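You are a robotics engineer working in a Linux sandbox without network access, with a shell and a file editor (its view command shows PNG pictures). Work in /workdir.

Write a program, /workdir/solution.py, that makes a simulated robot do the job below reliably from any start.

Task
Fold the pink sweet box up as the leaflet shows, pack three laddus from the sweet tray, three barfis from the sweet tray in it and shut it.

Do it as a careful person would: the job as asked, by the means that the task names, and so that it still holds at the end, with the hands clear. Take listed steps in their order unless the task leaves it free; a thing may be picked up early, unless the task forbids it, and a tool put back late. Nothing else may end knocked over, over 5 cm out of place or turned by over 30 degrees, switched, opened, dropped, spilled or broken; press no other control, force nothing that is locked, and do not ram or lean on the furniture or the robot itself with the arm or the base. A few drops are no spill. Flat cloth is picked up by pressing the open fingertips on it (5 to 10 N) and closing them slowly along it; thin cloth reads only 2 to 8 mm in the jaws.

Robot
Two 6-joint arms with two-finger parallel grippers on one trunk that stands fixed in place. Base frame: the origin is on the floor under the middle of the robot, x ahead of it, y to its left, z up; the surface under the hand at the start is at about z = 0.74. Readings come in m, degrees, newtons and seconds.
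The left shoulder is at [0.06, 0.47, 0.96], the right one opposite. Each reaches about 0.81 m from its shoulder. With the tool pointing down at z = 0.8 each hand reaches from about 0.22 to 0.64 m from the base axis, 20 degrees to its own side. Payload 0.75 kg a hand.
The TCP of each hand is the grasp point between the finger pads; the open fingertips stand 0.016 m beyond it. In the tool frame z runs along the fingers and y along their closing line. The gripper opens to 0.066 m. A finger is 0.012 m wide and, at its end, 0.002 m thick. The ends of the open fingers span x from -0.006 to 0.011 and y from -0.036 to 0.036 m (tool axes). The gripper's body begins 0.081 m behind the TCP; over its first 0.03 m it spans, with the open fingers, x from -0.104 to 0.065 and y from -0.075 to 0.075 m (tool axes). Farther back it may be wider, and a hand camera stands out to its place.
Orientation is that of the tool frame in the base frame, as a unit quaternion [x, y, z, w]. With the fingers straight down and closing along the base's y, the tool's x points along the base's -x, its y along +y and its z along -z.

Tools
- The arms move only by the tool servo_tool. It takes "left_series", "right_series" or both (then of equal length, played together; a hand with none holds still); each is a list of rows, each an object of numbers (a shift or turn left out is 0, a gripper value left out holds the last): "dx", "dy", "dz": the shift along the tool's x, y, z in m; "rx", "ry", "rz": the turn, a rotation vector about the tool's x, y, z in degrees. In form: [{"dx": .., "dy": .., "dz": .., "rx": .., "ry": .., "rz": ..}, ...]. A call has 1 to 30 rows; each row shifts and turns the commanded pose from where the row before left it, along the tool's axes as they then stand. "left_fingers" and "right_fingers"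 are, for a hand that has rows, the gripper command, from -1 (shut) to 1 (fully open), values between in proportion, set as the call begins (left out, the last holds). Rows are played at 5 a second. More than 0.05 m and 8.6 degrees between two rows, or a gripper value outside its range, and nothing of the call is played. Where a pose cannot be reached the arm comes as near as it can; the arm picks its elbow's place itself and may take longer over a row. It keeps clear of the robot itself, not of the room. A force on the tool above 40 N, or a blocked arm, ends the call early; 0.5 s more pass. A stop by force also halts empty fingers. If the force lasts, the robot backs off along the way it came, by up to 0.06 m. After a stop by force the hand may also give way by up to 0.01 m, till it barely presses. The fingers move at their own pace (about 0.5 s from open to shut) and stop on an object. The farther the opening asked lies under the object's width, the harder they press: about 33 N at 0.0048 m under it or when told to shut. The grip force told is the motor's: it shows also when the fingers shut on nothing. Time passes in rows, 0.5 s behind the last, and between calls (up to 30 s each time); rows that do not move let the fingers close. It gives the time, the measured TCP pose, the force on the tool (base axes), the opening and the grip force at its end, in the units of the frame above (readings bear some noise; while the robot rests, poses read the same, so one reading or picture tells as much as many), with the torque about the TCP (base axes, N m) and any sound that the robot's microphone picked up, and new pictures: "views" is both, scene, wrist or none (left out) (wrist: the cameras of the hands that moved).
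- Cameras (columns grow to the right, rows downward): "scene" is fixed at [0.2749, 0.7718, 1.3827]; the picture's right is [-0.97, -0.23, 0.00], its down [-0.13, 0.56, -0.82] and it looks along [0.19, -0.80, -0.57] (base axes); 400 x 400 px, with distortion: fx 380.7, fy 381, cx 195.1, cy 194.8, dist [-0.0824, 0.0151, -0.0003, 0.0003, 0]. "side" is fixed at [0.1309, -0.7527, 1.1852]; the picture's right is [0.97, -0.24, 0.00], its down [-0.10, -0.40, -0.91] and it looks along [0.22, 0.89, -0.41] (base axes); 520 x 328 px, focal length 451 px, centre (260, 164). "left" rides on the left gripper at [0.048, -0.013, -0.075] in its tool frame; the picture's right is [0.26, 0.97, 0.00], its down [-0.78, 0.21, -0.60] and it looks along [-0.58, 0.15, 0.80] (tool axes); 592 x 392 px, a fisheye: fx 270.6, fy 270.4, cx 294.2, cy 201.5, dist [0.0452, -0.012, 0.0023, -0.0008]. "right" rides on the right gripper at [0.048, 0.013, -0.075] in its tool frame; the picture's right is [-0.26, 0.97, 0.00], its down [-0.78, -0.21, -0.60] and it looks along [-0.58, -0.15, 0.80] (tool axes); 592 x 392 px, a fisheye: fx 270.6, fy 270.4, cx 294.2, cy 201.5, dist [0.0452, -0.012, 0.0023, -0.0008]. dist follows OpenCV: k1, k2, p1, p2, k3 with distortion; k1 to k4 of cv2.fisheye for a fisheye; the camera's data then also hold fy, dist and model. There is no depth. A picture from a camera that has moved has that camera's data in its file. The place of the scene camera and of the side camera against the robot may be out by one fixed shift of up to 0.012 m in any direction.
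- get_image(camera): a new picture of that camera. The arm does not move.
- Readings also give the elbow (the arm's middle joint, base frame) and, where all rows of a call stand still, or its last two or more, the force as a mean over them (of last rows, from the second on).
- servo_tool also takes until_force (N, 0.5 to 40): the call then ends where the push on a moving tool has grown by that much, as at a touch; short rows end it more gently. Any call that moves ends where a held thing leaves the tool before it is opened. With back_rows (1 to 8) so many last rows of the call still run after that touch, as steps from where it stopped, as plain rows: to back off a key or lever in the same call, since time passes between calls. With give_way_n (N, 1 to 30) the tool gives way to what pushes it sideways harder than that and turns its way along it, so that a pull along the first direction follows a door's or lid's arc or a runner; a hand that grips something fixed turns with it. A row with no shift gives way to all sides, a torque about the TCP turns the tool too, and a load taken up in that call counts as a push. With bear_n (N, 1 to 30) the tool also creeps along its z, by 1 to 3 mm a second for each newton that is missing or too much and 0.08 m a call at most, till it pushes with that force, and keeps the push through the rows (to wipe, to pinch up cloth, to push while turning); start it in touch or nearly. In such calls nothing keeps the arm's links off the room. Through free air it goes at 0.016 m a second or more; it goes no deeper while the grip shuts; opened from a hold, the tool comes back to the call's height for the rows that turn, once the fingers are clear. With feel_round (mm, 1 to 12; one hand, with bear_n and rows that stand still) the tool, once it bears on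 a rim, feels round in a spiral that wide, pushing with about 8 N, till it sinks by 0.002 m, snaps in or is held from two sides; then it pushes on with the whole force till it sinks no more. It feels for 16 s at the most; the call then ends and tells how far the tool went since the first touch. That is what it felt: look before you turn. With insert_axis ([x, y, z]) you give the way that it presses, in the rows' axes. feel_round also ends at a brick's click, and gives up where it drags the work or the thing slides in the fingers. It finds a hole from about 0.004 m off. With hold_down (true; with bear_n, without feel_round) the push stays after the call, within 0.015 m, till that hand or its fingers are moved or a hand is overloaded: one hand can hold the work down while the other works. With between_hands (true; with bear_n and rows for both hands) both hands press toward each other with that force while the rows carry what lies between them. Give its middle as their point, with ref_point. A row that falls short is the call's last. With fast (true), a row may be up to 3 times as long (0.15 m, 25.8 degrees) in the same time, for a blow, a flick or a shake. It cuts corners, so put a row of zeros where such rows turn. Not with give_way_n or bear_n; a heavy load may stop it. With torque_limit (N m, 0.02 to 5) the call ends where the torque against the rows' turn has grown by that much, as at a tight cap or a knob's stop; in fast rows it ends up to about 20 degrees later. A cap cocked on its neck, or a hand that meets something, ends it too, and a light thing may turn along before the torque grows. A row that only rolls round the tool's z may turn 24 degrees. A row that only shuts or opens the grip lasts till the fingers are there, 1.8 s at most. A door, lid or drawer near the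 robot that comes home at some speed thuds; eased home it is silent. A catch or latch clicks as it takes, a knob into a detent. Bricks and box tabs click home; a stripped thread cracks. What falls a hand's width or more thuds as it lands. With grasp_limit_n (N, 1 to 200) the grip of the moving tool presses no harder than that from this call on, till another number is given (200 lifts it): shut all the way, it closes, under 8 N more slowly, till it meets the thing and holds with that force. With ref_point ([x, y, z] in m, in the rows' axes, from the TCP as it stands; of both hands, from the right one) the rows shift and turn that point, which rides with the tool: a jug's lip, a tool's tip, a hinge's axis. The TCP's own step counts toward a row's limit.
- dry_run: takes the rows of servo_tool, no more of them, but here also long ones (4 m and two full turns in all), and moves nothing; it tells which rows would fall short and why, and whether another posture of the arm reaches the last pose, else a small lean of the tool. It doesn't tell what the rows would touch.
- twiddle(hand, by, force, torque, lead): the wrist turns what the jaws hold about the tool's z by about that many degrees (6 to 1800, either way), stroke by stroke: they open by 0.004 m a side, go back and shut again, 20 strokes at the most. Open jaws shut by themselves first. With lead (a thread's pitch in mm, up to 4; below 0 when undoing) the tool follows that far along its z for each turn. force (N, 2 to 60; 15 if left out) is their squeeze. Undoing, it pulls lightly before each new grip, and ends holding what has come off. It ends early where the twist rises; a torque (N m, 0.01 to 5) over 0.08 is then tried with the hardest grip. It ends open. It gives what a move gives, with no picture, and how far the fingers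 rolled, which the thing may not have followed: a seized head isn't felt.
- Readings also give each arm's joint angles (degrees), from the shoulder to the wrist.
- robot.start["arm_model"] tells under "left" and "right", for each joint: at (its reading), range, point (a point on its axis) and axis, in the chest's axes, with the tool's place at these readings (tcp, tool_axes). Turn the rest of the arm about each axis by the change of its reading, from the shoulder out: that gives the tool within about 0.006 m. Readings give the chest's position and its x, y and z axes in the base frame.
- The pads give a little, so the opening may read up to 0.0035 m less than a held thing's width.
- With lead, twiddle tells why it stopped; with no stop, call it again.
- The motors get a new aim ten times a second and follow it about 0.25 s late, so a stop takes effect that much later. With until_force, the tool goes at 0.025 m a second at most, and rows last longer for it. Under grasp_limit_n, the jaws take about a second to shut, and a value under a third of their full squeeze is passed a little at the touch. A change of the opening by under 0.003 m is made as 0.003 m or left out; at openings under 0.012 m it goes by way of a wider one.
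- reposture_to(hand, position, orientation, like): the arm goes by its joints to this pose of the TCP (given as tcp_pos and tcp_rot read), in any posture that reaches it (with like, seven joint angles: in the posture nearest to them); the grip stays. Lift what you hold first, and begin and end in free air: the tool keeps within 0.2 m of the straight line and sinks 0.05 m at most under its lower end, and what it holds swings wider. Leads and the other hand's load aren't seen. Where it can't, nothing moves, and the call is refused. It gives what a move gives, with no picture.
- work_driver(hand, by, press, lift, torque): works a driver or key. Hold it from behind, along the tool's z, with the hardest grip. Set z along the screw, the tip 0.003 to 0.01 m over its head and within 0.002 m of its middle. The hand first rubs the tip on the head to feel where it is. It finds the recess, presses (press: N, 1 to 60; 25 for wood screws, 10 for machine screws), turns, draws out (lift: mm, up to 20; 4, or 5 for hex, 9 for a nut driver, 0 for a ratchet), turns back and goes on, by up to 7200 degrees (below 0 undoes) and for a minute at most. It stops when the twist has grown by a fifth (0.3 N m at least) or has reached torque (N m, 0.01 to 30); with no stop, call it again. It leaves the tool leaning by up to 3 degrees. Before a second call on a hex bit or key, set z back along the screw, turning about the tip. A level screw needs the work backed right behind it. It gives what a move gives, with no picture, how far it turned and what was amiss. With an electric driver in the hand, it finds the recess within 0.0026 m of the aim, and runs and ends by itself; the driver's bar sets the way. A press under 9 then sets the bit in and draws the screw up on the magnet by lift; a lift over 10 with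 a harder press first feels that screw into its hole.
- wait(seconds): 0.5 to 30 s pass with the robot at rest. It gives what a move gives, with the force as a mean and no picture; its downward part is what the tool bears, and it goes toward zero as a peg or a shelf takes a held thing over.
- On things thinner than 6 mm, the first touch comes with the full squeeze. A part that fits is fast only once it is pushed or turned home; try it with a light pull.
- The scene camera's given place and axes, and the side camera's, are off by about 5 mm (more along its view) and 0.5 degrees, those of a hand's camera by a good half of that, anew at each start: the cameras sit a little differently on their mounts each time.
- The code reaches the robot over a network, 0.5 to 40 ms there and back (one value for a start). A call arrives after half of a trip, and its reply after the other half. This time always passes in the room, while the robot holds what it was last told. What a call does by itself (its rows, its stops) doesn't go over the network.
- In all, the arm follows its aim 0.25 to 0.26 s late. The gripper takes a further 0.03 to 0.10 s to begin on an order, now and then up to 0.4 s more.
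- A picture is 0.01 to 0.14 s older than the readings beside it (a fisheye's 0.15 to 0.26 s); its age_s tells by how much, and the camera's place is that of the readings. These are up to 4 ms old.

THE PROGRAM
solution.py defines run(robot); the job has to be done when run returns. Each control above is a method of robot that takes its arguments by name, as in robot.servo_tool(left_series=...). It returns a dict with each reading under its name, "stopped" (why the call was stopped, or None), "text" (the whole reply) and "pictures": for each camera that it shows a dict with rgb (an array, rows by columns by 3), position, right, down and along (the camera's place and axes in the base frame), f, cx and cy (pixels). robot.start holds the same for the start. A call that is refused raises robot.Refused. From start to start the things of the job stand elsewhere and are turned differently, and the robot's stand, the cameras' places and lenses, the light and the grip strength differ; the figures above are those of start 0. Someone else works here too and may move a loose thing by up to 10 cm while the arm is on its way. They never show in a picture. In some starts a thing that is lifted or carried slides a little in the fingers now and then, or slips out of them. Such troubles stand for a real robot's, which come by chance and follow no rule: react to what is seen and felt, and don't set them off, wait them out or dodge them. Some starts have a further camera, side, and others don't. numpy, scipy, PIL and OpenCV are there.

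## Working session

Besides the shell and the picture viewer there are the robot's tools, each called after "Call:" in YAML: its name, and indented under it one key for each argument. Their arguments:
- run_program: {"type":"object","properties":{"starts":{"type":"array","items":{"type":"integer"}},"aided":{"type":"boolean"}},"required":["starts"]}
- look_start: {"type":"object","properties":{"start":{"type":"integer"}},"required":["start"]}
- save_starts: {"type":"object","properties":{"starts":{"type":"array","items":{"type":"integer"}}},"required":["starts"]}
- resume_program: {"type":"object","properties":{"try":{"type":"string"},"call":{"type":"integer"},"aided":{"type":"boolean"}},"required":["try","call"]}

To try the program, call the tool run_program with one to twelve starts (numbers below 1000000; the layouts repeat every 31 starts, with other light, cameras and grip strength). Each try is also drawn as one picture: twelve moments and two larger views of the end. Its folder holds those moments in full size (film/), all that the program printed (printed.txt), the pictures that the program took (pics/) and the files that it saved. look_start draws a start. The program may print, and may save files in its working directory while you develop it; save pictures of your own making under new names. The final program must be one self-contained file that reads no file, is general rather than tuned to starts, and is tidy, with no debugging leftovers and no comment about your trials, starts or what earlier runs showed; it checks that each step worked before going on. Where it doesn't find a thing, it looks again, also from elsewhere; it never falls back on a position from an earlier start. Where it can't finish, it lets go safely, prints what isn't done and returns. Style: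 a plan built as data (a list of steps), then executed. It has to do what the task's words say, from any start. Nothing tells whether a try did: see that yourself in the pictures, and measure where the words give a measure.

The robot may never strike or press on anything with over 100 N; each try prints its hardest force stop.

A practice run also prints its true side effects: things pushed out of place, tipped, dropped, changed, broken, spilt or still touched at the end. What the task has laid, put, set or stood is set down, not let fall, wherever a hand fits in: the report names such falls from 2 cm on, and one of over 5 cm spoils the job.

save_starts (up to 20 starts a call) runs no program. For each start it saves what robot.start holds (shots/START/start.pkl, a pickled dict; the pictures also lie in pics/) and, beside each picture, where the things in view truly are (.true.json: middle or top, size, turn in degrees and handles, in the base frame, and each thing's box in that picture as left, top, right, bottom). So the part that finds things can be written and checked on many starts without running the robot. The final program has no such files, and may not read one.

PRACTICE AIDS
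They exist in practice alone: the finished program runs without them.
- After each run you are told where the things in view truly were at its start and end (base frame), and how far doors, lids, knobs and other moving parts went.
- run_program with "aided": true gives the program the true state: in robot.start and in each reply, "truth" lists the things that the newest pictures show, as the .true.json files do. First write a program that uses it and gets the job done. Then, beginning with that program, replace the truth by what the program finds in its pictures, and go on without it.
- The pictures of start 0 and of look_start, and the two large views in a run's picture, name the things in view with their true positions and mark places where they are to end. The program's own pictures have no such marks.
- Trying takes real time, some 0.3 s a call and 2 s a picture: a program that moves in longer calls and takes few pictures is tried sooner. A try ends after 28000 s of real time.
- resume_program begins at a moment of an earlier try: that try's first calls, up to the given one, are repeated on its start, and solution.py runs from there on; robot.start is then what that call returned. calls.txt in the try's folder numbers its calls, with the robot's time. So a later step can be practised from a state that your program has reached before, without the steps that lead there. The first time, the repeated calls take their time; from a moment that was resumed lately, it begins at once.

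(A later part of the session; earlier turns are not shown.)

Call:
run_program:
  starts: [100,101,102,103,104,105,106,107,108,109,110,111]

```text
start 100: the program ran to its end; ended at 1021 s after 422 calls; force stops 0; side effects: none; picture: runs/096_start100/film.png
truly, at the start (base frame, m): pink sweet box middle [0.358, 0.209, 0.741], turned -52.0 degrees; laddu middle [0.521, -0.16, 0.76], turned 10.0 degrees; pink sweet box inside top [0.36, 0.21, 0.743], turned -52.0 degrees; laddu middle [0.586, -0.197, 0.76], turned 50.0 degrees; laddu middle [0.456, -0.122, 0.76], turned -30.0 degrees; barfi middle [0.418, -0.188, 0.754], turned -124.0 degrees; barfi middle [0.483, -0.226, 0.754], turned -119.0 degrees; barfi middle [0.548, -0.263, 0.754], turned -114.0 degrees; pink sweet box right front ear middle [0.354, 0.061, 0.741], turned to -0.0 degrees (shut 90.0, open 0.0); pink sweet box front wall middle [0.286, 0.152, 0.741], turned to -0.0 degrees (shut 90.0, open 0.0); pink sweet box wall top middle [0.266, 0.136, 0.741], turned to -0.0 degrees (shut 90.0, open 0.0); pink sweet box right side middle [0.429, 0.119, 0.741], turned to 0.0 degrees (shut 90.0, open 0.0); pink sweet box inner wall middle [0.246, 0.121, 0.741], turned to 0.0 degrees (shut 90.0, open 0.0); sweet tray middle [0.502, -0.193, 0.747], turned -120.0 degrees; pink sweet box right back ear middle [0.5, 0.175, 0.741], turned to 0.0 degrees (shut 90.0, open 0.0); pink sweet box back wall middle [0.431, 0.265, 0.741], turned to -0.0 degrees (shut 90.0, open 0.0)
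truly, at the end (base frame, m): pink sweet box middle [0.33, 0.036, 0.741], turned 4.0 degrees; laddu middle [0.281, 0.065, 0.759], turned 43.0 degrees; pink sweet box inside top [0.33, 0.038, 0.743], turned 4.0 degrees; laddu middle [0.377, 0.068, 0.759], turned 82.0 degrees; laddu middle [0.329, 0.066, 0.759], turned 4.0 degrees; barfi middle [0.281, 0.019, 0.753], turned -88.0 degrees; barfi middle [0.383, 0.023, 0.753], turned -85.0 degrees; barfi middle [0.33, 0.021, 0.753], turned -86.0 degrees; pink sweet box wall top middle [0.335, -0.029, 0.787], turned to 85.6 degrees (shut 90.0, open 0.0); pink sweet box right front ear middle [0.398, -0.025, 0.764], turned to 89.6 degrees (shut 90.0, open 0.0); pink sweet box front wall middle [0.335, -0.033, 0.764], turned to 89.4 degrees (shut 90.0, open 0.0); pink sweet box inner wall middle [0.335, -0.026, 0.765], turned to 93.4 degrees (shut 90.0, open 0.0); pink sweet box lid flap middle [0.334, -0.021, 0.762], turned to 84.6 degrees (shut 90.0, open 0.0); sweet tray middle [0.505, -0.192, 0.747], turned -120.0 degrees; pink sweet box left front ear middle [0.272, -0.034, 0.764], turned to 89.6 degrees (shut 90.0, open 0.0); pink sweet box lid middle [0.33, 0.043, 0.783], turned to 95.1 degrees (shut 90.0, open 0.0)
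truly, parts that move: pink sweet box right front ear turns from 90 (shut) to 0 (open) degrees: -0 at the start, -8 to 143 on the way, 89.6 at the end; pink sweet box front wall turns from 90 (shut) to 0 (open) degrees: -0 at the start, -0 to 90.7 on the way, 89.4 at the end; pink sweet box wall top turns from 90 (shut) to 0 (open) degrees: -0 at the start, -0 to 94 on the way, 85.6 at the end; pink sweet box right side turns from 90 (shut) to 0 (open) degrees: 0 at the start, 0 to 138.3 on the way, 88.9 at the end; pink sweet box inner wall turns from 90 (shut) to 0 (open) degrees: 0 at the start, 0 to 110.1 on the way, 93.4 at the end; pink sweet box right back ear turns from 90 (shut) to 0 (open) degrees: 0 at the start, -8 to 147.9 on the way, 89.4 at the end; pink sweet box back wall turns from 90 (shut) to 0 (open) degrees: -0 at the start, -0.4 to 90.6 on the way, 87.9 at the end; pink sweet box left front ear turns from 90 (shut) to 0 (open) degrees: -0 at the start, -3.7 to 145.1 on the way, 89.6 at the end
The box is folded, packed and shut.

start 101: the program ran to its end; ended at 1047 s after 425 calls; force stops 0; side effects: none; picture: runs/096_start101/film.png
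truly, at the start (base frame, m): pink sweet box middle [0.32, 0.178, 0.741], turned -76.0 degrees; laddu middle [0.49, -0.004, 0.76], turned 157.0 degrees; pink sweet box inside top [0.322, 0.178, 0.743], turned -76.0 degrees; laddu middle [0.473, -0.077, 0.76], turned 117.0 degrees; laddu middle [0.456, -0.15, 0.76], turned 77.0 degrees; barfi middle [0.547, -0.095, 0.754], turned -12.0 degrees; barfi middle [0.564, -0.022, 0.754], turned -7.0 degrees; barfi middle [0.53, -0.168, 0.754], turned -17.0 degrees; pink sweet box back wall middle [0.409, 0.2, 0.741], turned to -0.0 degrees (shut 90.0, open 0.0); pink sweet box right back ear middle [0.436, 0.089, 0.741], turned to 0.0 degrees (shut 90.0, open 0.0); pink sweet box right side middle [0.348, 0.067, 0.741], turned to 0.0 degrees (shut 90.0, open 0.0); pink sweet box lid middle [0.493, 0.221, 0.741], turned to -0.0 degrees (shut 90.0, open 0.0); pink sweet box right lid wing middle [0.521, 0.121, 0.741], turned to 0.0 degrees (shut 90.0, open 0.0); pink sweet box front wall middle [0.231, 0.155, 0.741], turned to -0.0 degrees (shut 90.0, open 0.0); pink sweet box right front ear middle [0.256, 0.044, 0.741], turned to -0.0 degrees (shut 90.0, open 0.0); pink sweet box left back ear middle [0.381, 0.31, 0.741], turned to 0.0 degrees (shut 90.0, open 0.0)
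truly, at the end (base frame, m): pink sweet box middle [0.325, 0.052, 0.741], turned 4.0 degrees; laddu middle [0.274, 0.078, 0.759], turned 44.0 degrees; pink sweet box inside top [0.325, 0.054, 0.743], turned 4.0 degrees; laddu middle [0.372, 0.081, 0.759], turned 82.0 degrees; laddu middle [0.322, 0.081, 0.759], turned -10.0 degrees; barfi middle [0.274, 0.034, 0.753], turned -90.0 degrees; barfi middle [0.376, 0.041, 0.753], turned -85.0 degrees; barfi middle [0.324, 0.039, 0.753], turned -86.0 degrees; pink sweet box wall top middle [0.33, -0.014, 0.787], turned to 85.2 degrees (shut 90.0, open 0.0); pink sweet box right front ear middle [0.393, -0.009, 0.764], turned to 89.6 degrees (shut 90.0, open 0.0); pink sweet box front wall middle [0.33, -0.017, 0.764], turned to 89.4 degrees (shut 90.0, open 0.0); pink sweet box inner wall middle [0.33, -0.01, 0.765], turned to 93.9 degrees (shut 90.0, open 0.0); pink sweet box lid flap middle [0.329, -0.006, 0.762], turned to 85.3 degrees (shut 90.0, open 0.0); pink sweet box left front ear middle [0.267, -0.019, 0.764], turned to 89.6 degrees (shut 90.0, open 0.0); sweet tray middle [0.508, -0.077, 0.747], turned -13.0 degrees; pink sweet box lid middle [0.325, 0.058, 0.783], turned to 94.5 degrees (shut 90.0, open 0.0)
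truly, parts that move: pink sweet box back wall turns from 90 (shut) to 0 (open) degrees: -0 at the start, -0.7 to 90.8 on the way, 88.3 at the end; pink sweet box right back ear turns from 90 (shut) to 0 (open) degrees: 0 at the start, -5.8 to 160.5 on the way, 89.4 at the end; pink sweet box right side turns from 90 (shut) to 0 (open) degrees: 0 at the start, 0 to 137.2 on the way, 88.9 at the end; pink sweet box lid turns from 90 (shut) to 0 (open) degrees: -0 at the start, -0.3 to 94.5 on the way, 94.5 at the end; pink sweet box right lid wing turns from 90 (shut) to 0 (open) degrees: 0 at the start, -0.5 to 172 on the way, 103 at the end; pink sweet box front wall turns from 90 (shut) to 0 (open) degrees: -0 at the start, -0 to 90.7 on the way, 89.4 at the end; pink sweet box right front ear turns from 90 (shut) to 0 (open) degrees: -0 at the start, -5.8 to 136.9 on the way, 89.6 at the end; pink sweet box left back ear turns from 90 (shut) to 0 (open) degrees: 0 at the start, -2.7 to 151.8 on the way, 89.4 at the end
The box is folded, packed and shut.

start 102: the program ran to its end; ended at 1006 s after 407 calls; force stops 0; side effects: none; picture: runs/096_start102/film.png
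truly, at the start (base frame, m): pink sweet box middle [0.355, 0.147, 0.741], turned -82.0 degrees; laddu middle [0.435, -0.211, 0.76], turned -44.0 degrees; pink sweet box inside top [0.357, 0.147, 0.743], turned -82.0 degrees; laddu middle [0.518, -0.087, 0.76], turned -124.0 degrees; laddu middle [0.477, -0.149, 0.76], turned -84.0 degrees; barfi middle [0.372, -0.169, 0.754], turned 152.0 degrees; barfi middle [0.455, -0.045, 0.754], turned 142.0 degrees; barfi middle [0.413, -0.107, 0.754], turned 147.0 degrees; sweet tray middle [0.445, -0.128, 0.747], turned 146.0 degrees; pink sweet box front wall middle [0.264, 0.134, 0.741], turned to -0.0 degrees (shut 90.0, open 0.0); pink sweet box right front ear middle [0.277, 0.021, 0.741], turned to -0.0 degrees (shut 90.0, open 0.0); pink sweet box wall top middle [0.238, 0.131, 0.741], turned to -0.0 degrees (shut 90.0, open 0.0); pink sweet box inner wall middle [0.213, 0.127, 0.741], turned to 0.0 degrees (shut 90.0, open 0.0); pink sweet box right side middle [0.371, 0.034, 0.741], turned to 0.0 degrees (shut 90.0, open 0.0); pink sweet box left front ear middle [0.246, 0.247, 0.741], turned to -0.0 degrees (shut 90.0, open 0.0); pink sweet box back wall middle [0.446, 0.159, 0.741], turned to -0.0 degrees (shut 90.0, open 0.0)
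truly, at the end (base frame, m): pink sweet box middle [0.325, 0.092, 0.741], turned 5.0 degrees; laddu middle [0.274, 0.118, 0.759], turned -134.0 degrees; pink sweet box inside top [0.325, 0.093, 0.743], turned 5.0 degrees; laddu middle [0.37, 0.126, 0.759], turned -174.0 degrees; laddu middle [0.323, 0.121, 0.759], turned -94.0 degrees; barfi middle [0.277, 0.073, 0.753], turned 92.0 degrees; barfi middle [0.377, 0.081, 0.753], turned 96.0 degrees; barfi middle [0.327, 0.076, 0.753], turned 95.0 degrees; sweet tray middle [0.445, -0.127, 0.747], turned 146.0 degrees; pink sweet box wall top middle [0.331, 0.026, 0.787], turned to 86.6 degrees (shut 90.0, open 0.0); pink sweet box front wall middle [0.331, 0.023, 0.764], turned to 89.4 degrees (shut 90.0, open 0.0); pink sweet box right front ear middle [0.394, 0.032, 0.764], turned to 89.6 degrees (shut 90.0, open 0.0); pink sweet box inner wall middle [0.331, 0.03, 0.765], turned to 92.4 degrees (shut 90.0, open 0.0); pink sweet box lid flap middle [0.33, 0.034, 0.762], turned to 84.4 degrees (shut 90.0, open 0.0); pink sweet box left front ear middle [0.269, 0.02, 0.764], turned to 89.6 degrees (shut 90.0, open 0.0); pink sweet box lid middle [0.324, 0.099, 0.783], turned to 95.2 degrees (shut 90.0, open 0.0)
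truly, parts that move: pink sweet box front wall turns from 90 (shut) to 0 (open) degrees: -0 at the start, -0 to 90.7 on the way, 89.4 at the end; pink sweet box right front ear turns from 90 (shut) to 0 (open) degrees: -0 at the start, -2.4 to 140.9 on the way, 89.6 at the end; pink sweet box wall top turns from 90 (shut) to 0 (open) degrees: -0 at the start, -0 to 94.4 on the way, 86.6 at the end; pink sweet box inner wall turns from 90 (shut) to 0 (open) degrees: 0 at the start, 0 to 110.1 on the way, 92.4 at the end; pink sweet box right side turns from 90 (shut) to 0 (open) degrees: 0 at the start, 0 to 135.6 on the way, 89.7 at the end; pink sweet box left front ear turns from 90 (shut) to 0 (open) degrees: -0 at the start, -2.6 to 141.9 on the way, 89.6 at the end; pink sweet box back wall turns from 90 (shut) to 0 (open) degrees: -0 at the start, -0.9 to 90.7 on the way, 87.4 at the end; pink sweet box left side turns from 90 (shut) to 0 (open) degrees: 0 at the start, 0 to 135.7 on the way, 90.4 at the end
The box is folded, packed and shut.

start 103: the program ran to its end; ended at 993 s after 403 calls; force stops 0; side effects: none; picture: runs/096_start103/film.png
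truly, at the start (base frame, m): pink sweet box middle [0.422, 0.165, 0.741], turned -68.0 degrees; laddu middle [0.446, -0.203, 0.76], turned -55.0 degrees; pink sweet box inside top [0.424, 0.166, 0.743], turned -68.0 degrees; laddu middle [0.499, -0.15, 0.76], turned -95.0 degrees; laddu middle [0.552, -0.097, 0.76], turned -135.0 degrees; barfi middle [0.392, -0.15, 0.754], turned 141.0 degrees; barfi middle [0.497, -0.043, 0.754], turned 131.0 degrees; barfi middle [0.445, -0.097, 0.754], turned 136.0 degrees; pink sweet box front wall middle [0.337, 0.131, 0.741], turned to -0.0 degrees (shut 90.0, open 0.0); pink sweet box wall top middle [0.313, 0.122, 0.741], turned to -0.0 degrees (shut 90.0, open 0.0); pink sweet box inner wall middle [0.289, 0.112, 0.741], turned to 0.0 degrees (shut 90.0, open 0.0); pink sweet box right front ear middle [0.377, 0.025, 0.741], turned to -0.0 degrees (shut 90.0, open 0.0); pink sweet box left front ear middle [0.292, 0.236, 0.741], turned to -0.0 degrees (shut 90.0, open 0.0); pink sweet box right side middle [0.464, 0.059, 0.741], turned to 0.0 degrees (shut 90.0, open 0.0); pink sweet box left side middle [0.38, 0.271, 0.741], turned to 0.0 degrees (shut 90.0, open 0.0); pink sweet box back wall middle [0.507, 0.199, 0.741], turned to -0.0 degrees (shut 90.0, open 0.0)
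truly, at the end (base frame, m): pink sweet box middle [0.32, 0.038, 0.741], turned 6.0 degrees; laddu middle [0.268, 0.063, 0.759], turned -134.0 degrees; pink sweet box inside top [0.32, 0.04, 0.743], turned 6.0 degrees; laddu middle [0.366, 0.071, 0.759], turned -174.0 degrees; laddu middle [0.317, 0.069, 0.759], turned -95.0 degrees; barfi middle [0.27, 0.02, 0.753], turned 93.0 degrees; barfi middle [0.372, 0.025, 0.753], turned 97.0 degrees; barfi middle [0.321, 0.022, 0.753], turned 96.0 degrees; pink sweet box wall top middle [0.327, -0.028, 0.787], turned to 88.4 degrees (shut 90.0, open 0.0); pink sweet box front wall middle [0.327, -0.031, 0.764], turned to 89.3 degrees (shut 90.0, open 0.0); pink sweet box right front ear middle [0.389, -0.022, 0.764], turned to 89.6 degrees (shut 90.0, open 0.0); pink sweet box inner wall middle [0.326, -0.024, 0.765], turned to 90.8 degrees (shut 90.0, open 0.0); pink sweet box lid flap middle [0.326, -0.02, 0.762], turned to 84.4 degrees (shut 90.0, open 0.0); sweet tray middle [0.47, -0.123, 0.747], turned 136.0 degrees; pink sweet box left front ear middle [0.264, -0.034, 0.764], turned to 89.6 degrees (shut 90.0, open 0.0); pink sweet box lid middle [0.32, 0.045, 0.784], turned to 95.2 degrees (shut 90.0, open 0.0)
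truly, parts that move: pink sweet box front wall turns from 90 (shut) to 0 (open) degrees: -0 at the start, -0 to 90.7 on the way, 89.3 at the end; pink sweet box wall top turns from 90 (shut) to 0 (open) degrees: -0 at the start, -0 to 93.9 on the way, 88.4 at the end; pink sweet box inner wall turns from 90 (shut) to 0 (open) degrees: 0 at the start, 0 to 110.4 on the way, 90.8 at the end; pink sweet box right front ear turns from 90 (shut) to 0 (open) degrees: -0 at the start, -4.9 to 136.2 on the way, 89.6 at the end; pink sweet box left front ear turns from 90 (shut) to 0 (open) degrees: -0 at the start, -7.4 to 145.4 on the way, 89.6 at the end; pink sweet box right side turns from 90 (shut) to 0 (open) degrees: 0 at the start, 0 to 136.8 on the way, 89.1 at the end; pink sweet box left side turns from 90 (shut) to 0 (open) degrees: 0 at the start, 0 to 138 on the way, 89.8 at the end; pink sweet box back wall turns from 90 (shut) to 0 (open) degrees: -0 at the start, -0.4 to 91 on the way, 87.4 at the end
The box is folded, packed and shut.

start 104: the program ran to its end; ended at 1097 s after 460 calls; force stops 0; side effects: none; picture: runs/096_start104/film.png
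truly, at the start (base frame, m): pink sweet box middle [0.427, 0.224, 0.741], turned 12.0 degrees; laddu middle [0.383, -0.173, 0.76], turned -132.0 degrees; pink sweet box inside top [0.426, 0.226, 0.743], turned 12.0 degrees; laddu middle [0.309, -0.184, 0.76], turned -92.0 degrees; laddu middle [0.458, -0.162, 0.76], turned -172.0 degrees; barfi middle [0.298, -0.108, 0.754], turned 104.0 degrees; barfi middle [0.446, -0.086, 0.754], turned 94.0 degrees; barfi middle [0.372, -0.097, 0.754], turned 99.0 degrees; pink sweet box left front ear middle [0.334, 0.108, 0.741], turned to -0.0 degrees (shut 90.0, open 0.0); pink sweet box left side middle [0.315, 0.201, 0.741], turned to 0.0 degrees (shut 90.0, open 0.0); sweet tray middle [0.378, -0.135, 0.747], turned 98.0 degrees; pink sweet box left back ear middle [0.297, 0.29, 0.741], turned to 0.0 degrees (shut 90.0, open 0.0); pink sweet box front wall middle [0.446, 0.134, 0.741], turned to -0.0 degrees (shut 90.0, open 0.0); pink sweet box wall top middle [0.451, 0.109, 0.741], turned to -0.0 degrees (shut 90.0, open 0.0); pink sweet box inner wall middle [0.456, 0.084, 0.741], turned to 0.0 degrees (shut 90.0, open 0.0); pink sweet box back wall middle [0.408, 0.314, 0.741], turned to -0.0 degrees (shut 90.0, open 0.0)
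truly, at the end (base frame, m): pink sweet box middle [0.317, 0.04, 0.741], turned 1.0 degrees; laddu middle [0.267, 0.069, 0.759], turned -137.0 degrees; pink sweet box inside top [0.317, 0.041, 0.743], turned 1.0 degrees; laddu middle [0.365, 0.067, 0.759], turned -174.0 degrees; laddu middle [0.319, 0.072, 0.759], turned -96.0 degrees; barfi middle [0.267, 0.025, 0.753], turned 87.0 degrees; barfi middle [0.369, 0.022, 0.753], turned 93.0 degrees; barfi middle [0.317, 0.025, 0.753], turned 92.0 degrees; pink sweet box wall top middle [0.319, -0.026, 0.787], turned to 85.9 degrees (shut 90.0, open 0.0); sweet tray middle [0.373, -0.126, 0.747], turned 99.0 degrees; pink sweet box front wall middle [0.319, -0.03, 0.764], turned to 89.4 degrees (shut 90.0, open 0.0); pink sweet box right front ear middle [0.382, -0.025, 0.764], turned to 89.6 degrees (shut 90.0, open 0.0); pink sweet box inner wall middle [0.319, -0.022, 0.765], turned to 93.2 degrees (shut 90.0, open 0.0); pink sweet box lid flap middle [0.319, -0.018, 0.762], turned to 84.4 degrees (shut 90.0, open 0.0); pink sweet box left front ear middle [0.256, -0.028, 0.764], turned to 89.6 degrees (shut 90.0, open 0.0); pink sweet box lid middle [0.317, 0.047, 0.784], turned to 95.2 degrees (shut 90.0, open 0.0)
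truly, parts that move: pink sweet box left front ear turns from 90 (shut) to 0 (open) degrees: -0 at the start, -2.9 to 141.7 on the way, 89.6 at the end; pink sweet box left side turns from 90 (shut) to 0 (open) degrees: 0 at the start, 0 to 135.8 on the way, 89.4 at the end; pink sweet box left back ear turns from 90 (shut) to 0 (open) degrees: 0 at the start, -2.9 to 144.8 on the way, 89.4 at the end; pink sweet box front wall turns from 90 (shut) to 0 (open) degrees: -0 at the start, -0 to 90.7 on the way, 89.4 at the end; pink sweet box wall top turns from 90 (shut) to 0 (open) degrees: -0 at the start, -0 to 91.1 on the way, 85.9 at the end; pink sweet box inner wall turns from 90 (shut) to 0 (open) degrees: 0 at the start, 0 to 110.4 on the way, 93.2 at the end; pink sweet box back wall turns from 90 (shut) to 0 (open) degrees: -0 at the start, -0.4 to 89.5 on the way, 87.4 at the end; pink sweet box lid turns from 90 (shut) to 0 (open) degrees: 0 at the start, -0.3 to 95.3 on the way, 95.2 at the end
The box is folded, packed and shut.

start 105: the program ran to its end; ended at 1082 s after 456 calls; force stops 0; side effects: none; picture: runs/096_start105/film.png
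truly, at the start (base frame, m): pink sweet box middle [0.322, 0.218, 0.741], turned 7.0 degrees; laddu middle [0.391, -0.168, 0.76], turned -113.0 degrees; pink sweet box inside top [0.322, 0.219, 0.743], turned 7.0 degrees; laddu middle [0.324, -0.201, 0.76], turned -73.0 degrees; laddu middle [0.458, -0.134, 0.76], turned -153.0 degrees; barfi middle [0.29, -0.133, 0.754], turned 123.0 degrees; barfi middle [0.357, -0.1, 0.754], turned 118.0 degrees; barfi middle [0.424, -0.066, 0.754], turned 113.0 degrees; pink sweet box wall top middle [0.336, 0.101, 0.741], turned to -0.0 degrees (shut 90.0, open 0.0); pink sweet box inner wall middle [0.338, 0.076, 0.741], turned to 0.0 degrees (shut 90.0, open 0.0); pink sweet box front wall middle [0.333, 0.127, 0.741], turned to -0.0 degrees (shut 90.0, open 0.0); pink sweet box right front ear middle [0.446, 0.137, 0.741], turned to -0.0 degrees (shut 90.0, open 0.0); pink sweet box left front ear middle [0.22, 0.111, 0.741], turned to -0.0 degrees (shut 90.0, open 0.0); sweet tray middle [0.374, -0.134, 0.747], turned 117.0 degrees; pink sweet box right side middle [0.435, 0.231, 0.741], turned to 0.0 degrees (shut 90.0, open 0.0); pink sweet box left side middle [0.208, 0.205, 0.741], turned to 0.0 degrees (shut 90.0, open 0.0)
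truly, at the end (base frame, m): pink sweet box middle [0.335, 0.068, 0.741], turned 4.0 degrees; laddu middle [0.285, 0.093, 0.759], turned -175.0 degrees; pink sweet box inside top [0.334, 0.07, 0.743], turned 4.0 degrees; laddu middle [0.382, 0.101, 0.759], turned -133.0 degrees; laddu middle [0.331, 0.099, 0.759], turned -96.0 degrees; barfi middle [0.284, 0.051, 0.753], turned 92.0 degrees; barfi middle [0.386, 0.059, 0.753], turned 96.0 degrees; barfi middle [0.335, 0.053, 0.753], turned 95.0 degrees; sweet tray middle [0.371, -0.135, 0.747], turned 117.0 degrees; pink sweet box wall top middle [0.34, 0.002, 0.787], turned to 87.0 degrees (shut 90.0, open 0.0); pink sweet box front wall middle [0.34, -0.001, 0.764], turned to 89.4 degrees (shut 90.0, open 0.0); pink sweet box inner wall middle [0.339, 0.006, 0.765], turned to 92.1 degrees (shut 90.0, open 0.0); pink sweet box right front ear middle [0.402, 0.007, 0.764], turned to 89.6 degrees (shut 90.0, open 0.0); pink sweet box lid flap middle [0.339, 0.011, 0.762], turned to 84.1 degrees (shut 90.0, open 0.0); pink sweet box left front ear middle [0.277, -0.003, 0.764], turned to 89.6 degrees (shut 90.0, open 0.0); pink sweet box lid middle [0.334, 0.075, 0.783], turned to 95.5 degrees (shut 90.0, open 0.0)
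truly, parts that move: pink sweet box wall top turns from 90 (shut) to 0 (open) degrees: -0 at the start, -0.1 to 92.9 on the way, 87 at the end; pink sweet box inner wall turns from 90 (shut) to 0 (open) degrees: 0 at the start, 0 to 110.3 on the way, 92.1 at the end; pink sweet box front wall turns from 90 (shut) to 0 (open) degrees: -0 at the start, -0 to 90.7 on the way, 89.4 at the end; pink sweet box right front ear turns from 90 (shut) to 0 (open) degrees: -0 at the start, -3.3 to 143.4 on the way, 89.6 at the end; pink sweet box left front ear turns from 90 (shut) to 0 (open) degrees: -0 at the start, -6.7 to 139.7 on the way, 89.6 at the end; pink sweet box right side turns from 90 (shut) to 0 (open) degrees: 0 at the start, 0 to 136 on the way, 89 at the end; pink sweet box left side turns from 90 (shut) to 0 (open) degrees: 0 at the start, 0 to 137.6 on the way, 90.2 at the end; pink sweet box back wall turns from 90 (shut) to 0 (open) degrees: -0 at the start, -0.1 to 90.5 on the way, 87.5 at the end
The box is folded, packed and shut.

start 106: the program ran to its end; ended at 1068 s after 438 calls; force stops 0; side effects: none; picture: runs/096_start106/film.png
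truly, at the start (base frame, m): pink sweet box middle [0.427, 0.261, 0.741], turned -31.0 degrees; laddu middle [0.329, -0.086, 0.76], turned 43.0 degrees; pink sweet box inside top [0.428, 0.263, 0.743], turned -31.0 degrees; laddu middle [0.384, -0.034, 0.76], turned 83.0 degrees; laddu middle [0.438, 0.017, 0.76], turned 123.0 degrees; barfi middle [0.436, -0.09, 0.754], turned -46.0 degrees; barfi middle [0.381, -0.141, 0.754], turned -51.0 degrees; barfi middle [0.49, -0.039, 0.754], turned -41.0 degrees; pink sweet box front wall middle [0.379, 0.183, 0.741], turned to -0.0 degrees (shut 90.0, open 0.0); pink sweet box wall top middle [0.365, 0.161, 0.741], turned to -0.0 degrees (shut 90.0, open 0.0); pink sweet box left side middle [0.329, 0.321, 0.741], turned to 0.0 degrees (shut 90.0, open 0.0); pink sweet box left front ear middle [0.28, 0.24, 0.741], turned to -0.0 degrees (shut 90.0, open 0.0); pink sweet box inner wall middle [0.352, 0.139, 0.741], turned to 0.0 degrees (shut 90.0, open 0.0); pink sweet box back wall middle [0.475, 0.34, 0.741], turned to -0.0 degrees (shut 90.0, open 0.0); pink sweet box right side middle [0.524, 0.202, 0.741], turned to 0.0 degrees (shut 90.0, open 0.0); pink sweet box right front ear middle [0.475, 0.121, 0.741], turned to -0.0 degrees (shut 90.0, open 0.0)
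truly, at the end (base frame, m): pink sweet box middle [0.319, 0.148, 0.741], turned 6.0 degrees; laddu middle [0.267, 0.174, 0.759], turned 47.0 degrees; pink sweet box inside top [0.319, 0.15, 0.743], turned 6.0 degrees; laddu middle [0.364, 0.182, 0.759], turned 87.0 degrees; laddu middle [0.317, 0.179, 0.759], turned 7.0 degrees; barfi middle [0.269, 0.127, 0.753], turned -84.0 degrees; barfi middle [0.374, 0.139, 0.753], turned -81.0 degrees; barfi middle [0.321, 0.133, 0.753], turned -85.0 degrees; sweet tray middle [0.407, -0.062, 0.747], turned -47.0 degrees; pink sweet box back wall middle [0.312, 0.218, 0.764], turned to 87.5 degrees (shut 90.0, open 0.0); pink sweet box wall top middle [0.325, 0.082, 0.787], turned to 82.8 degrees (shut 90.0, open 0.0); pink sweet box right back ear middle [0.378, 0.22, 0.764], turned to 89.4 degrees (shut 90.0, open 0.0); pink sweet box front wall middle [0.326, 0.079, 0.764], turned to 89.4 degrees (shut 90.0, open 0.0); pink sweet box left back ear middle [0.246, 0.207, 0.764], turned to 89.4 degrees (shut 90.0, open 0.0); pink sweet box inner wall middle [0.325, 0.086, 0.765], turned to 96.2 degrees (shut 90.0, open 0.0); pink sweet box right front ear middle [0.388, 0.089, 0.764], turned to 89.6 degrees (shut 90.0, open 0.0)
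truly, parts that move: pink sweet box front wall turns from 90 (shut) to 0 (open) degrees: -0 at the start, -0 to 90.7 on the way, 89.4 at the end; pink sweet box wall top turns from 90 (shut) to 0 (open) degrees: -0 at the start, -0.2 to 92.4 on the way, 82.8 at the end; pink sweet box left side turns from 90 (shut) to 0 (open) degrees: 0 at the start, 0 to 136.7 on the way, 89.7 at the end; pink sweet box left front ear turns from 90 (shut) to 0 (open) degrees: -0 at the start, -4.7 to 141.8 on the way, 89.6 at the end; pink sweet box inner wall turns from 90 (shut) to 0 (open) degrees: 0 at the start, -0.1 to 110 on the way, 96.2 at the end; pink sweet box back wall turns from 90 (shut) to 0 (open) degrees: -0 at the start, -0.1 to 90.6 on the way, 87.5 at the end; pink sweet box right side turns from 90 (shut) to 0 (open) degrees: 0 at the start, 0 to 138 on the way, 89.7 at the end; pink sweet box right front ear turns from 90 (shut) to 0 (open) degrees: -0 at the start, -7.5 to 140.4 on the way, 89.6 at the end
The box is folded, packed and shut.

start 107: the program ran to its end; ended at 1055 s after 439 calls; force stops 0; side effects: none; picture: runs/096_start107/film.png
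truly, at the start (base frame, m): pink sweet box middle [0.311, 0.193, 0.741], turned -58.0 degrees; laddu middle [0.401, -0.158, 0.76], turned -63.0 degrees; pink sweet box inside top [0.313, 0.194, 0.743], turned -58.0 degrees; laddu middle [0.383, -0.231, 0.76], turned -23.0 degrees; laddu middle [0.418, -0.085, 0.76], turned -103.0 degrees; barfi middle [0.327, -0.14, 0.754], turned 168.0 degrees; barfi middle [0.309, -0.213, 0.754], turned 173.0 degrees; barfi middle [0.344, -0.067, 0.754], turned 163.0 degrees; sweet tray middle [0.364, -0.149, 0.747], turned 167.0 degrees; pink sweet box right side middle [0.372, 0.096, 0.741], turned to 0.0 degrees (shut 90.0, open 0.0); pink sweet box right front ear middle [0.292, 0.046, 0.741], turned to -0.0 degrees (shut 90.0, open 0.0); pink sweet box front wall middle [0.234, 0.144, 0.741], turned to -0.0 degrees (shut 90.0, open 0.0); pink sweet box wall top middle [0.212, 0.13, 0.741], turned to -0.0 degrees (shut 90.0, open 0.0); pink sweet box right back ear middle [0.449, 0.144, 0.741], turned to 0.0 degrees (shut 90.0, open 0.0); pink sweet box back wall middle [0.389, 0.241, 0.741], turned to -0.0 degrees (shut 90.0, open 0.0); pink sweet box inner wall middle [0.19, 0.117, 0.741], turned to 0.0 degrees (shut 90.0, open 0.0)
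truly, at the end (base frame, m): pink sweet box middle [0.325, 0.073, 0.741], turned 6.0 degrees; laddu middle [0.274, 0.098, 0.759], turned -134.0 degrees; pink sweet box inside top [0.325, 0.074, 0.743], turned 6.0 degrees; laddu middle [0.37, 0.107, 0.759], turned -174.0 degrees; laddu middle [0.322, 0.103, 0.759], turned -97.0 degrees; barfi middle [0.277, 0.052, 0.753], turned 93.0 degrees; barfi middle [0.377, 0.062, 0.753], turned 99.0 degrees; barfi middle [0.327, 0.058, 0.753], turned 96.0 degrees; sweet tray middle [0.363, -0.149, 0.747], turned 167.0 degrees; pink sweet box wall top middle [0.332, 0.007, 0.787], turned to 87.3 degrees (shut 90.0, open 0.0); pink sweet box front wall middle [0.332, 0.004, 0.764], turned to 89.4 degrees (shut 90.0, open 0.0); pink sweet box inner wall middle [0.331, 0.011, 0.765], turned to 91.8 degrees (shut 90.0, open 0.0); pink sweet box right front ear middle [0.394, 0.013, 0.764], turned to 89.6 degrees (shut 90.0, open 0.0); pink sweet box lid flap middle [0.331, 0.015, 0.762], turned to 84.3 degrees (shut 90.0, open 0.0); pink sweet box left front ear middle [0.269, 0.001, 0.764], turned to 89.6 degrees (shut 90.0, open 0.0); pink sweet box lid middle [0.325, 0.08, 0.783], turned to 95.3 degrees (shut 90.0, open 0.0)
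truly, parts that move: pink sweet box right side turns from 90 (shut) to 0 (open) degrees: 0 at the start, 0 to 138.5 on the way, 89 at the end; pink sweet box right front ear turns from 90 (shut) to 0 (open) degrees: -0 at the start, -8.4 to 137 on the way, 89.6 at the end; pink sweet box front wall turns from 90 (shut) to 0 (open) degrees: -0 at the start, -0 to 90.7 on the way, 89.4 at the end; pink sweet box wall top turns from 90 (shut) to 0 (open) degrees: -0 at the start, -0 to 93.9 on the way, 87.3 at the end; pink sweet box right back ear turns from 90 (shut) to 0 (open) degrees: 0 at the start, -8.4 to 159.6 on the way, 89.4 at the end; pink sweet box back wall turns from 90 (shut) to 0 (open) degrees: -0 at the start, -0.8 to 90.6 on the way, 87.4 at the end; pink sweet box inner wall turns from 90 (shut) to 0 (open) degrees: 0 at the start, 0 to 110.5 on the way, 91.8 at the end; pink sweet box left side turns from 90 (shut) to 0 (open) degrees: 0 at the start, 0 to 138 on the way, 90.2 at the end
The box is folded, packed and shut.

start 108: the program ran to its end; ended at 1012 s after 416 calls; force stops 0; side effects: none; picture: runs/096_start108/film.png
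truly, at the start (base frame, m): pink sweet box middle [0.358, 0.226, 0.741], turned -85.0 degrees; laddu middle [0.469, -0.077, 0.76], turned -172.0 degrees; pink sweet box inside top [0.359, 0.227, 0.743], turned -85.0 degrees; laddu middle [0.321, -0.097, 0.76], turned -92.0 degrees; laddu middle [0.395, -0.087, 0.76], turned -132.0 degrees; barfi middle [0.459, -0.001, 0.754], turned 94.0 degrees; barfi middle [0.385, -0.011, 0.754], turned 99.0 degrees; barfi middle [0.311, -0.021, 0.754], turned 104.0 degrees; sweet tray middle [0.39, -0.049, 0.747], turned 98.0 degrees; pink sweet box right side middle [0.367, 0.113, 0.741], turned to 0.0 degrees (shut 90.0, open 0.0); pink sweet box right front ear middle [0.273, 0.105, 0.741], turned to -0.0 degrees (shut 90.0, open 0.0); pink sweet box front wall middle [0.266, 0.219, 0.741], turned to -0.0 degrees (shut 90.0, open 0.0); pink sweet box wall top middle [0.24, 0.217, 0.741], turned to -0.0 degrees (shut 90.0, open 0.0); pink sweet box right back ear middle [0.458, 0.121, 0.741], turned to 0.0 degrees (shut 90.0, open 0.0); pink sweet box inner wall middle [0.215, 0.214, 0.741], turned to 0.0 degrees (shut 90.0, open 0.0); pink sweet box back wall middle [0.449, 0.234, 0.741], turned to -0.0 degrees (shut 90.0, open 0.0)
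truly, at the end (base frame, m): pink sweet box middle [0.317, 0.115, 0.741], turned 7.0 degrees; laddu middle [0.265, 0.142, 0.759], turned -92.0 degrees; pink sweet box inside top [0.317, 0.117, 0.743], turned 7.0 degrees; laddu middle [0.363, 0.15, 0.759], turned -129.0 degrees; laddu middle [0.315, 0.147, 0.759], turned -171.0 degrees; barfi middle [0.27, 0.093, 0.753], turned 96.0 degrees; barfi middle [0.37, 0.107, 0.753], turned 101.0 degrees; barfi middle [0.32, 0.1, 0.753], turned 98.0 degrees; sweet tray middle [0.388, -0.047, 0.747], turned 98.0 degrees; pink sweet box wall top middle [0.325, 0.05, 0.787], turned to 88.1 degrees (shut 90.0, open 0.0); pink sweet box front wall middle [0.325, 0.047, 0.764], turned to 89.4 degrees (shut 90.0, open 0.0); pink sweet box inner wall middle [0.324, 0.054, 0.765], turned to 91.0 degrees (shut 90.0, open 0.0); pink sweet box lid flap middle [0.324, 0.058, 0.766], turned to 85.8 degrees (shut 90.0, open 0.0); pink sweet box right front ear middle [0.387, 0.058, 0.764], turned to 89.6 degrees (shut 90.0, open 0.0); pink sweet box left front ear middle [0.263, 0.042, 0.764], turned to 89.6 degrees (shut 90.0, open 0.0); pink sweet box back wall middle [0.308, 0.185, 0.764], turned to 87.3 degrees (shut 90.0, open 0.0)
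truly, parts that move: pink sweet box right side turns from 90 (shut) to 0 (open) degrees: 0 at the start, 0 to 136.3 on the way, 89.6 at the end; pink sweet box right front ear turns from 90 (shut) to 0 (open) degrees: -0 at the start, -3.9 to 136.4 on the way, 89.6 at the end; pink sweet box front wall turns from 90 (shut) to 0 (open) degrees: -0 at the start, -0 to 90.7 on the way, 89.4 at the end; pink sweet box wall top turns from 90 (shut) to 0 (open) degrees: -0 at the start, -0 to 94.2 on the way, 88.1 at the end; pink sweet box right back ear turns from 90 (shut) to 0 (open) degrees: 0 at the start, -3.9 to 161.4 on the way, 89.4 at the end; pink sweet box inner wall turns from 90 (shut) to 0 (open) degrees: 0 at the start, 0 to 110.3 on the way, 91 at the end; pink sweet box back wall turns from 90 (shut) to 0 (open) degrees: -0 at the start, -0.4 to 90.9 on the way, 87.3 at the end; pink sweet box left front ear turns from 90 (shut) to 0 (open) degrees: -0 at the start, -3.2 to 143.6 on the way, 89.6 at the end
The box is folded, packed and shut.

start 109: the program ran to its end; ended at 1135 s after 485 calls; force stops 0; side effects: none; picture: runs/096_start109/film.png
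truly, at the start (base frame, m): pink sweet box middle [0.32, 0.212, 0.741], turned 49.0 degrees; laddu middle [0.339, -0.129, 0.76], turned -172.0 degrees; pink sweet box inside top [0.319, 0.213, 0.743], turned 49.0 degrees; laddu middle [0.363, -0.2, 0.76], turned 148.0 degrees; laddu middle [0.386, -0.271, 0.76], turned 108.0 degrees; barfi middle [0.412, -0.105, 0.754], turned 24.0 degrees; barfi middle [0.459, -0.247, 0.754], turned 14.0 degrees; barfi middle [0.435, -0.176, 0.754], turned 19.0 degrees; sweet tray middle [0.399, -0.188, 0.747], turned 18.0 degrees; pink sweet box left front ear middle [0.316, 0.064, 0.741], turned to -0.0 degrees (shut 90.0, open 0.0); pink sweet box left side middle [0.245, 0.126, 0.741], turned to 0.0 degrees (shut 90.0, open 0.0); pink sweet box front wall middle [0.389, 0.151, 0.741], turned to -0.0 degrees (shut 90.0, open 0.0); pink sweet box wall top middle [0.408, 0.134, 0.741], turned to -0.0 degrees (shut 90.0, open 0.0); pink sweet box inner wall middle [0.428, 0.118, 0.741], turned to -0.0 degrees (shut 90.0, open 0.0); pink sweet box left back ear middle [0.176, 0.186, 0.741], turned to 0.0 degrees (shut 90.0, open 0.0); pink sweet box back wall middle [0.251, 0.272, 0.741], turned to -0.0 degrees (shut 90.0, open 0.0)
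truly, at the end (base frame, m): pink sweet box middle [0.328, 0.047, 0.741], turned 6.0 degrees; laddu middle [0.277, 0.074, 0.759], turned -135.0 degrees; pink sweet box inside top [0.328, 0.048, 0.743], turned 6.0 degrees; laddu middle [0.374, 0.079, 0.759], turned -96.0 degrees; laddu middle [0.326, 0.075, 0.759], turned 177.0 degrees; barfi middle [0.276, 0.029, 0.753], turned 87.0 degrees; barfi middle [0.38, 0.036, 0.753], turned 98.0 degrees; barfi middle [0.329, 0.032, 0.753], turned 96.0 degrees; pink sweet box wall top middle [0.335, -0.019, 0.787], turned to 87.4 degrees (shut 90.0, open 0.0); sweet tray middle [0.402, -0.195, 0.747], turned 23.0 degrees; pink sweet box front wall middle [0.335, -0.022, 0.764], turned to 89.4 degrees (shut 90.0, open 0.0); pink sweet box inner wall middle [0.334, -0.015, 0.765], turned to 91.7 degrees (shut 90.0, open 0.0); pink sweet box right front ear middle [0.397, -0.013, 0.764], turned to 89.6 degrees (shut 90.0, open 0.0); pink sweet box lid flap middle [0.334, -0.011, 0.762], turned to 84.1 degrees (shut 90.0, open 0.0); pink sweet box left front ear middle [0.272, -0.025, 0.764], turned to 89.6 degrees (shut 90.0, open 0.0); pink sweet box lid middle [0.328, 0.054, 0.783], turned to 95.5 degrees (shut 90.0, open 0.0)
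truly, parts that move: pink sweet box left front ear turns from 90 (shut) to 0 (open) degrees: -0 at the start, -9.2 to 142.3 on the way, 89.6 at the end; pink sweet box left side turns from 90 (shut) to 0 (open) degrees: 0 at the start, 0 to 138.8 on the way, 90.6 at the end; pink sweet box front wall turns from 90 (shut) to 0 (open) degrees: -0 at the start, -0 to 90.7 on the way, 89.4 at the end; pink sweet box wall top turns from 90 (shut) to 0 (open) degrees: -0 at the start, -0.2 to 94.1 on the way, 87.4 at the end; pink sweet box inner wall turns from 90 (shut) to 0 (open) degrees: -0 at the start, -0 to 110.3 on the way, 91.7 at the end; pink sweet box left back ear turns from 90 (shut) to 0 (open) degrees: 0 at the start, -9.2 to 143.7 on the way, 89.4 at the end; pink sweet box back wall turns from 90 (shut) to 0 (open) degrees: -0 at the start, -0.5 to 90.6 on the way, 87.5 at the end; pink sweet box lid turns from 90 (shut) to 0 (open) degrees: -0 at the start, -0.5 to 95.5 on the way, 95.5 at the end
The box is folded, packed and shut.

start 110: the program ran to its end; ended at 976 s after 398 calls; force stops 0; side effects: none; picture: runs/096_start110/film.png
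truly, at the start (base frame, m): pink sweet box middle [0.327, 0.087, 0.741], turned -89.0 degrees; laddu middle [0.428, -0.118, 0.76], turned 107.0 degrees; pink sweet box inside top [0.329, 0.087, 0.743], turned -89.0 degrees; laddu middle [0.361, -0.152, 0.76], turned 67.0 degrees; laddu middle [0.294, -0.186, 0.76], turned 27.0 degrees; barfi middle [0.462, -0.185, 0.754], turned -57.0 degrees; barfi middle [0.328, -0.254, 0.754], turned -67.0 degrees; barfi middle [0.395, -0.219, 0.754], turned -62.0 degrees; sweet tray middle [0.378, -0.186, 0.747], turned -63.0 degrees; pink sweet box front wall middle [0.235, 0.085, 0.741], turned to -0.0 degrees (shut 90.0, open 0.0); pink sweet box wall top middle [0.209, 0.085, 0.741], turned to -0.0 degrees (shut 90.0, open 0.0); pink sweet box right front ear middle [0.234, -0.029, 0.741], turned to -0.0 degrees (shut 90.0, open 0.0); pink sweet box right side middle [0.329, -0.027, 0.741], turned to 0.0 degrees (shut 90.0, open 0.0); pink sweet box inner wall middle [0.184, 0.085, 0.741], turned to 0.0 degrees (shut 90.0, open 0.0); pink sweet box back wall middle [0.419, 0.088, 0.741], turned to -0.0 degrees (shut 90.0, open 0.0); pink sweet box left front ear middle [0.231, 0.199, 0.741], turned to -0.0 degrees (shut 90.0, open 0.0)
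truly, at the end (base frame, m): pink sweet box middle [0.323, 0.04, 0.741], turned 5.0 degrees; laddu middle [0.272, 0.066, 0.759], turned 5.0 degrees; pink sweet box inside top [0.322, 0.041, 0.743], turned 5.0 degrees; laddu middle [0.37, 0.074, 0.759], turned 48.0 degrees; laddu middle [0.319, 0.068, 0.759], turned 86.0 degrees; barfi middle [0.274, 0.021, 0.753], turned -86.0 degrees; barfi middle [0.373, 0.027, 0.753], turned -83.0 degrees; barfi middle [0.324, 0.025, 0.753], turned -85.0 degrees; pink sweet box wall top middle [0.328, -0.026, 0.787], turned to 86.8 degrees (shut 90.0, open 0.0); sweet tray middle [0.376, -0.185, 0.747], turned -63.0 degrees; pink sweet box front wall middle [0.329, -0.029, 0.764], turned to 89.4 degrees (shut 90.0, open 0.0); pink sweet box inner wall middle [0.328, -0.022, 0.765], turned to 92.3 degrees (shut 90.0, open 0.0); pink sweet box right front ear middle [0.391, -0.02, 0.764], turned to 89.6 degrees (shut 90.0, open 0.0); pink sweet box lid flap middle [0.328, -0.018, 0.763], turned to 84.7 degrees (shut 90.0, open 0.0); pink sweet box left front ear middle [0.266, -0.031, 0.764], turned to 89.6 degrees (shut 90.0, open 0.0); pink sweet box lid middle [0.322, 0.047, 0.784], turned to 95.0 degrees (shut 90.0, open 0.0)
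truly, parts that move: pink sweet box front wall turns from 90 (shut) to 0 (open) degrees: -0 at the start, -0 to 90.7 on the way, 89.4 at the end; pink sweet box wall top turns from 90 (shut) to 0 (open) degrees: -0 at the start, -0.1 to 94 on the way, 86.8 at the end; pink sweet box right front ear turns from 90 (shut) to 0 (open) degrees: -0 at the start, -6.1 to 144.9 on the way, 89.6 at the end; pink sweet box right side turns from 90 (shut) to 0 (open) degrees: 0 at the start, 0 to 137.4 on the way, 89 at the end; pink sweet box inner wall turns from 90 (shut) to 0 (open) degrees: 0 at the start, 0 to 110.1 on the way, 92.3 at the end; pink sweet box back wall turns from 90 (shut) to 0 (open) degrees: -0 at the start, -0.4 to 91 on the way, 87.4 at the end; pink sweet box left front ear turns from 90 (shut) to 0 (open) degrees: -0 at the start, -3.2 to 143.3 on the way, 89.6 at the end; pink sweet box left side turns from 90 (shut) to 0 (open) degrees: 0 at the start, 0 to 136 on the way, 90.6 at the end
The box is folded, packed and shut.

start 111: the program ran to its end; ended at 1019 s after 417 calls; force stops 0; side effects: none; picture: runs/096_start111/film.png
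truly, at the start (base frame, m): pink sweet box middle [0.361, 0.283, 0.741], turned -69.0 degrees; laddu middle [0.396, -0.04, 0.76], turned 76.0 degrees; pink sweet box inside top [0.363, 0.284, 0.743], turned -69.0 degrees; laddu middle [0.456, 0.004, 0.76], turned 116.0 degrees; laddu middle [0.336, -0.085, 0.76], turned 36.0 degrees; barfi middle [0.381, -0.146, 0.754], turned -58.0 degrees; barfi middle [0.501, -0.057, 0.754], turned -48.0 degrees; barfi middle [0.441, -0.101, 0.754], turned -53.0 degrees; sweet tray middle [0.419, -0.071, 0.747], turned -54.0 degrees; pink sweet box back wall middle [0.447, 0.317, 0.741], turned to -0.0 degrees (shut 90.0, open 0.0); pink sweet box right side middle [0.403, 0.177, 0.741], turned to 0.0 degrees (shut 90.0, open 0.0); pink sweet box right back ear middle [0.487, 0.21, 0.741], turned to 0.0 degrees (shut 90.0, open 0.0); pink sweet box front wall middle [0.276, 0.25, 0.741], turned to -0.0 degrees (shut 90.0, open 0.0); pink sweet box right front ear middle [0.315, 0.143, 0.741], turned to -0.0 degrees (shut 90.0, open 0.0); pink sweet box wall top middle [0.252, 0.241, 0.741], turned to -0.0 degrees (shut 90.0, open 0.0); pink sweet box left side middle [0.32, 0.39, 0.741], turned to 0.0 degrees (shut 90.0, open 0.0)
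truly, at the end (base frame, m): pink sweet box middle [0.307, 0.101, 0.741], turned 6.0 degrees; laddu middle [0.255, 0.125, 0.759], turned 86.0 degrees; pink sweet box inside top [0.306, 0.102, 0.743], turned 6.0 degrees; laddu middle [0.352, 0.134, 0.759], turned 48.0 degrees; laddu middle [0.304, 0.132, 0.759], turned 7.0 degrees; barfi middle [0.258, 0.08, 0.753], turned -86.0 degrees; barfi middle [0.361, 0.09, 0.753], turned -81.0 degrees; barfi middle [0.309, 0.086, 0.753], turned -84.0 degrees; sweet tray middle [0.415, -0.071, 0.747], turned -54.0 degrees; pink sweet box wall top middle [0.314, 0.035, 0.787], turned to 85.4 degrees (shut 90.0, open 0.0); pink sweet box front wall middle [0.314, 0.032, 0.764], turned to 89.4 degrees (shut 90.0, open 0.0); pink sweet box right front ear middle [0.376, 0.042, 0.764], turned to 89.6 degrees (shut 90.0, open 0.0); pink sweet box inner wall middle [0.313, 0.039, 0.765], turned to 93.7 degrees (shut 90.0, open 0.0); pink sweet box lid flap middle [0.313, 0.043, 0.762], turned to 84.1 degrees (shut 90.0, open 0.0); pink sweet box left front ear middle [0.251, 0.028, 0.764], turned to 89.6 degrees (shut 90.0, open 0.0); pink sweet box back wall middle [0.299, 0.17, 0.764], turned to 87.4 degrees (shut 90.0, open 0.0)
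truly, parts that move: pink sweet box back wall turns from 90 (shut) to 0 (open) degrees: -0 at the start, -0.6 to 90.7 on the way, 87.4 at the end; pink sweet box right side turns from 90 (shut) to 0 (open) degrees: 0 at the start, 0 to 137.3 on the way, 89.7 at the end; pink sweet box right back ear turns from 90 (shut) to 0 (open) degrees: 0 at the start, -5.9 to 152.9 on the way, 89.4 at the end; pink sweet box front wall turns from 90 (shut) to 0 (open) degrees: -0 at the start, -0 to 90.7 on the way, 89.4 at the end; pink sweet box right front ear turns from 90 (shut) to 0 (open) degrees: -0 at the start, -5.9 to 143.8 on the way, 89.6 at the end; pink sweet box wall top turns from 90 (shut) to 0 (open) degrees: -0 at the start, -0 to 93.4 on the way, 85.4 at the end; pink sweet box left side turns from 90 (shut) to 0 (open) degrees: 0 at the start, 0 to 136.2 on the way, 89.9 at the end; pink sweet box lid turns from 90 (shut) to 0 (open) degrees: -0 at the start, -0.1 to 95.5 on the way, 95.5 at the end
The box is folded, packed and shut.
```

```bash
cd /workdir; ls -la solution.py final.py exp/final_096.py; cmp solution.py exp/final_096.py && echo same; wc -l solution.py; ls runs | tail -14; ls runs/096_start106 runs/096_start106/film
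```

```text
-rw-r--r-- 1 agent agent 96271 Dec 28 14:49 exp/final_096.py
-rw-r--r-- 1 agent agent 96271 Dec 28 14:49 final.py
-rw-r--r-- 1 agent agent 96271 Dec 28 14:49 solution.py
same
2171 solution.py
094_start60
095_start60
096_start100
096_start101
096_start102
096_start103
096_start104
096_start105
096_start106
096_start107
096_start108
096_start109
096_start110
096_start111
runs/096_start106:
calls.txt
film
film.png
pics
printed.txt
solution.py

runs/096_start106/film:
00_0s.png
01_40s.png
02_87s.png
03_117s.png
04_171s.png
05_249s.png
06_353s.png
07_488s.png
08_672s.png
09_787s.png
10_928s.png
11_1068s.png
```

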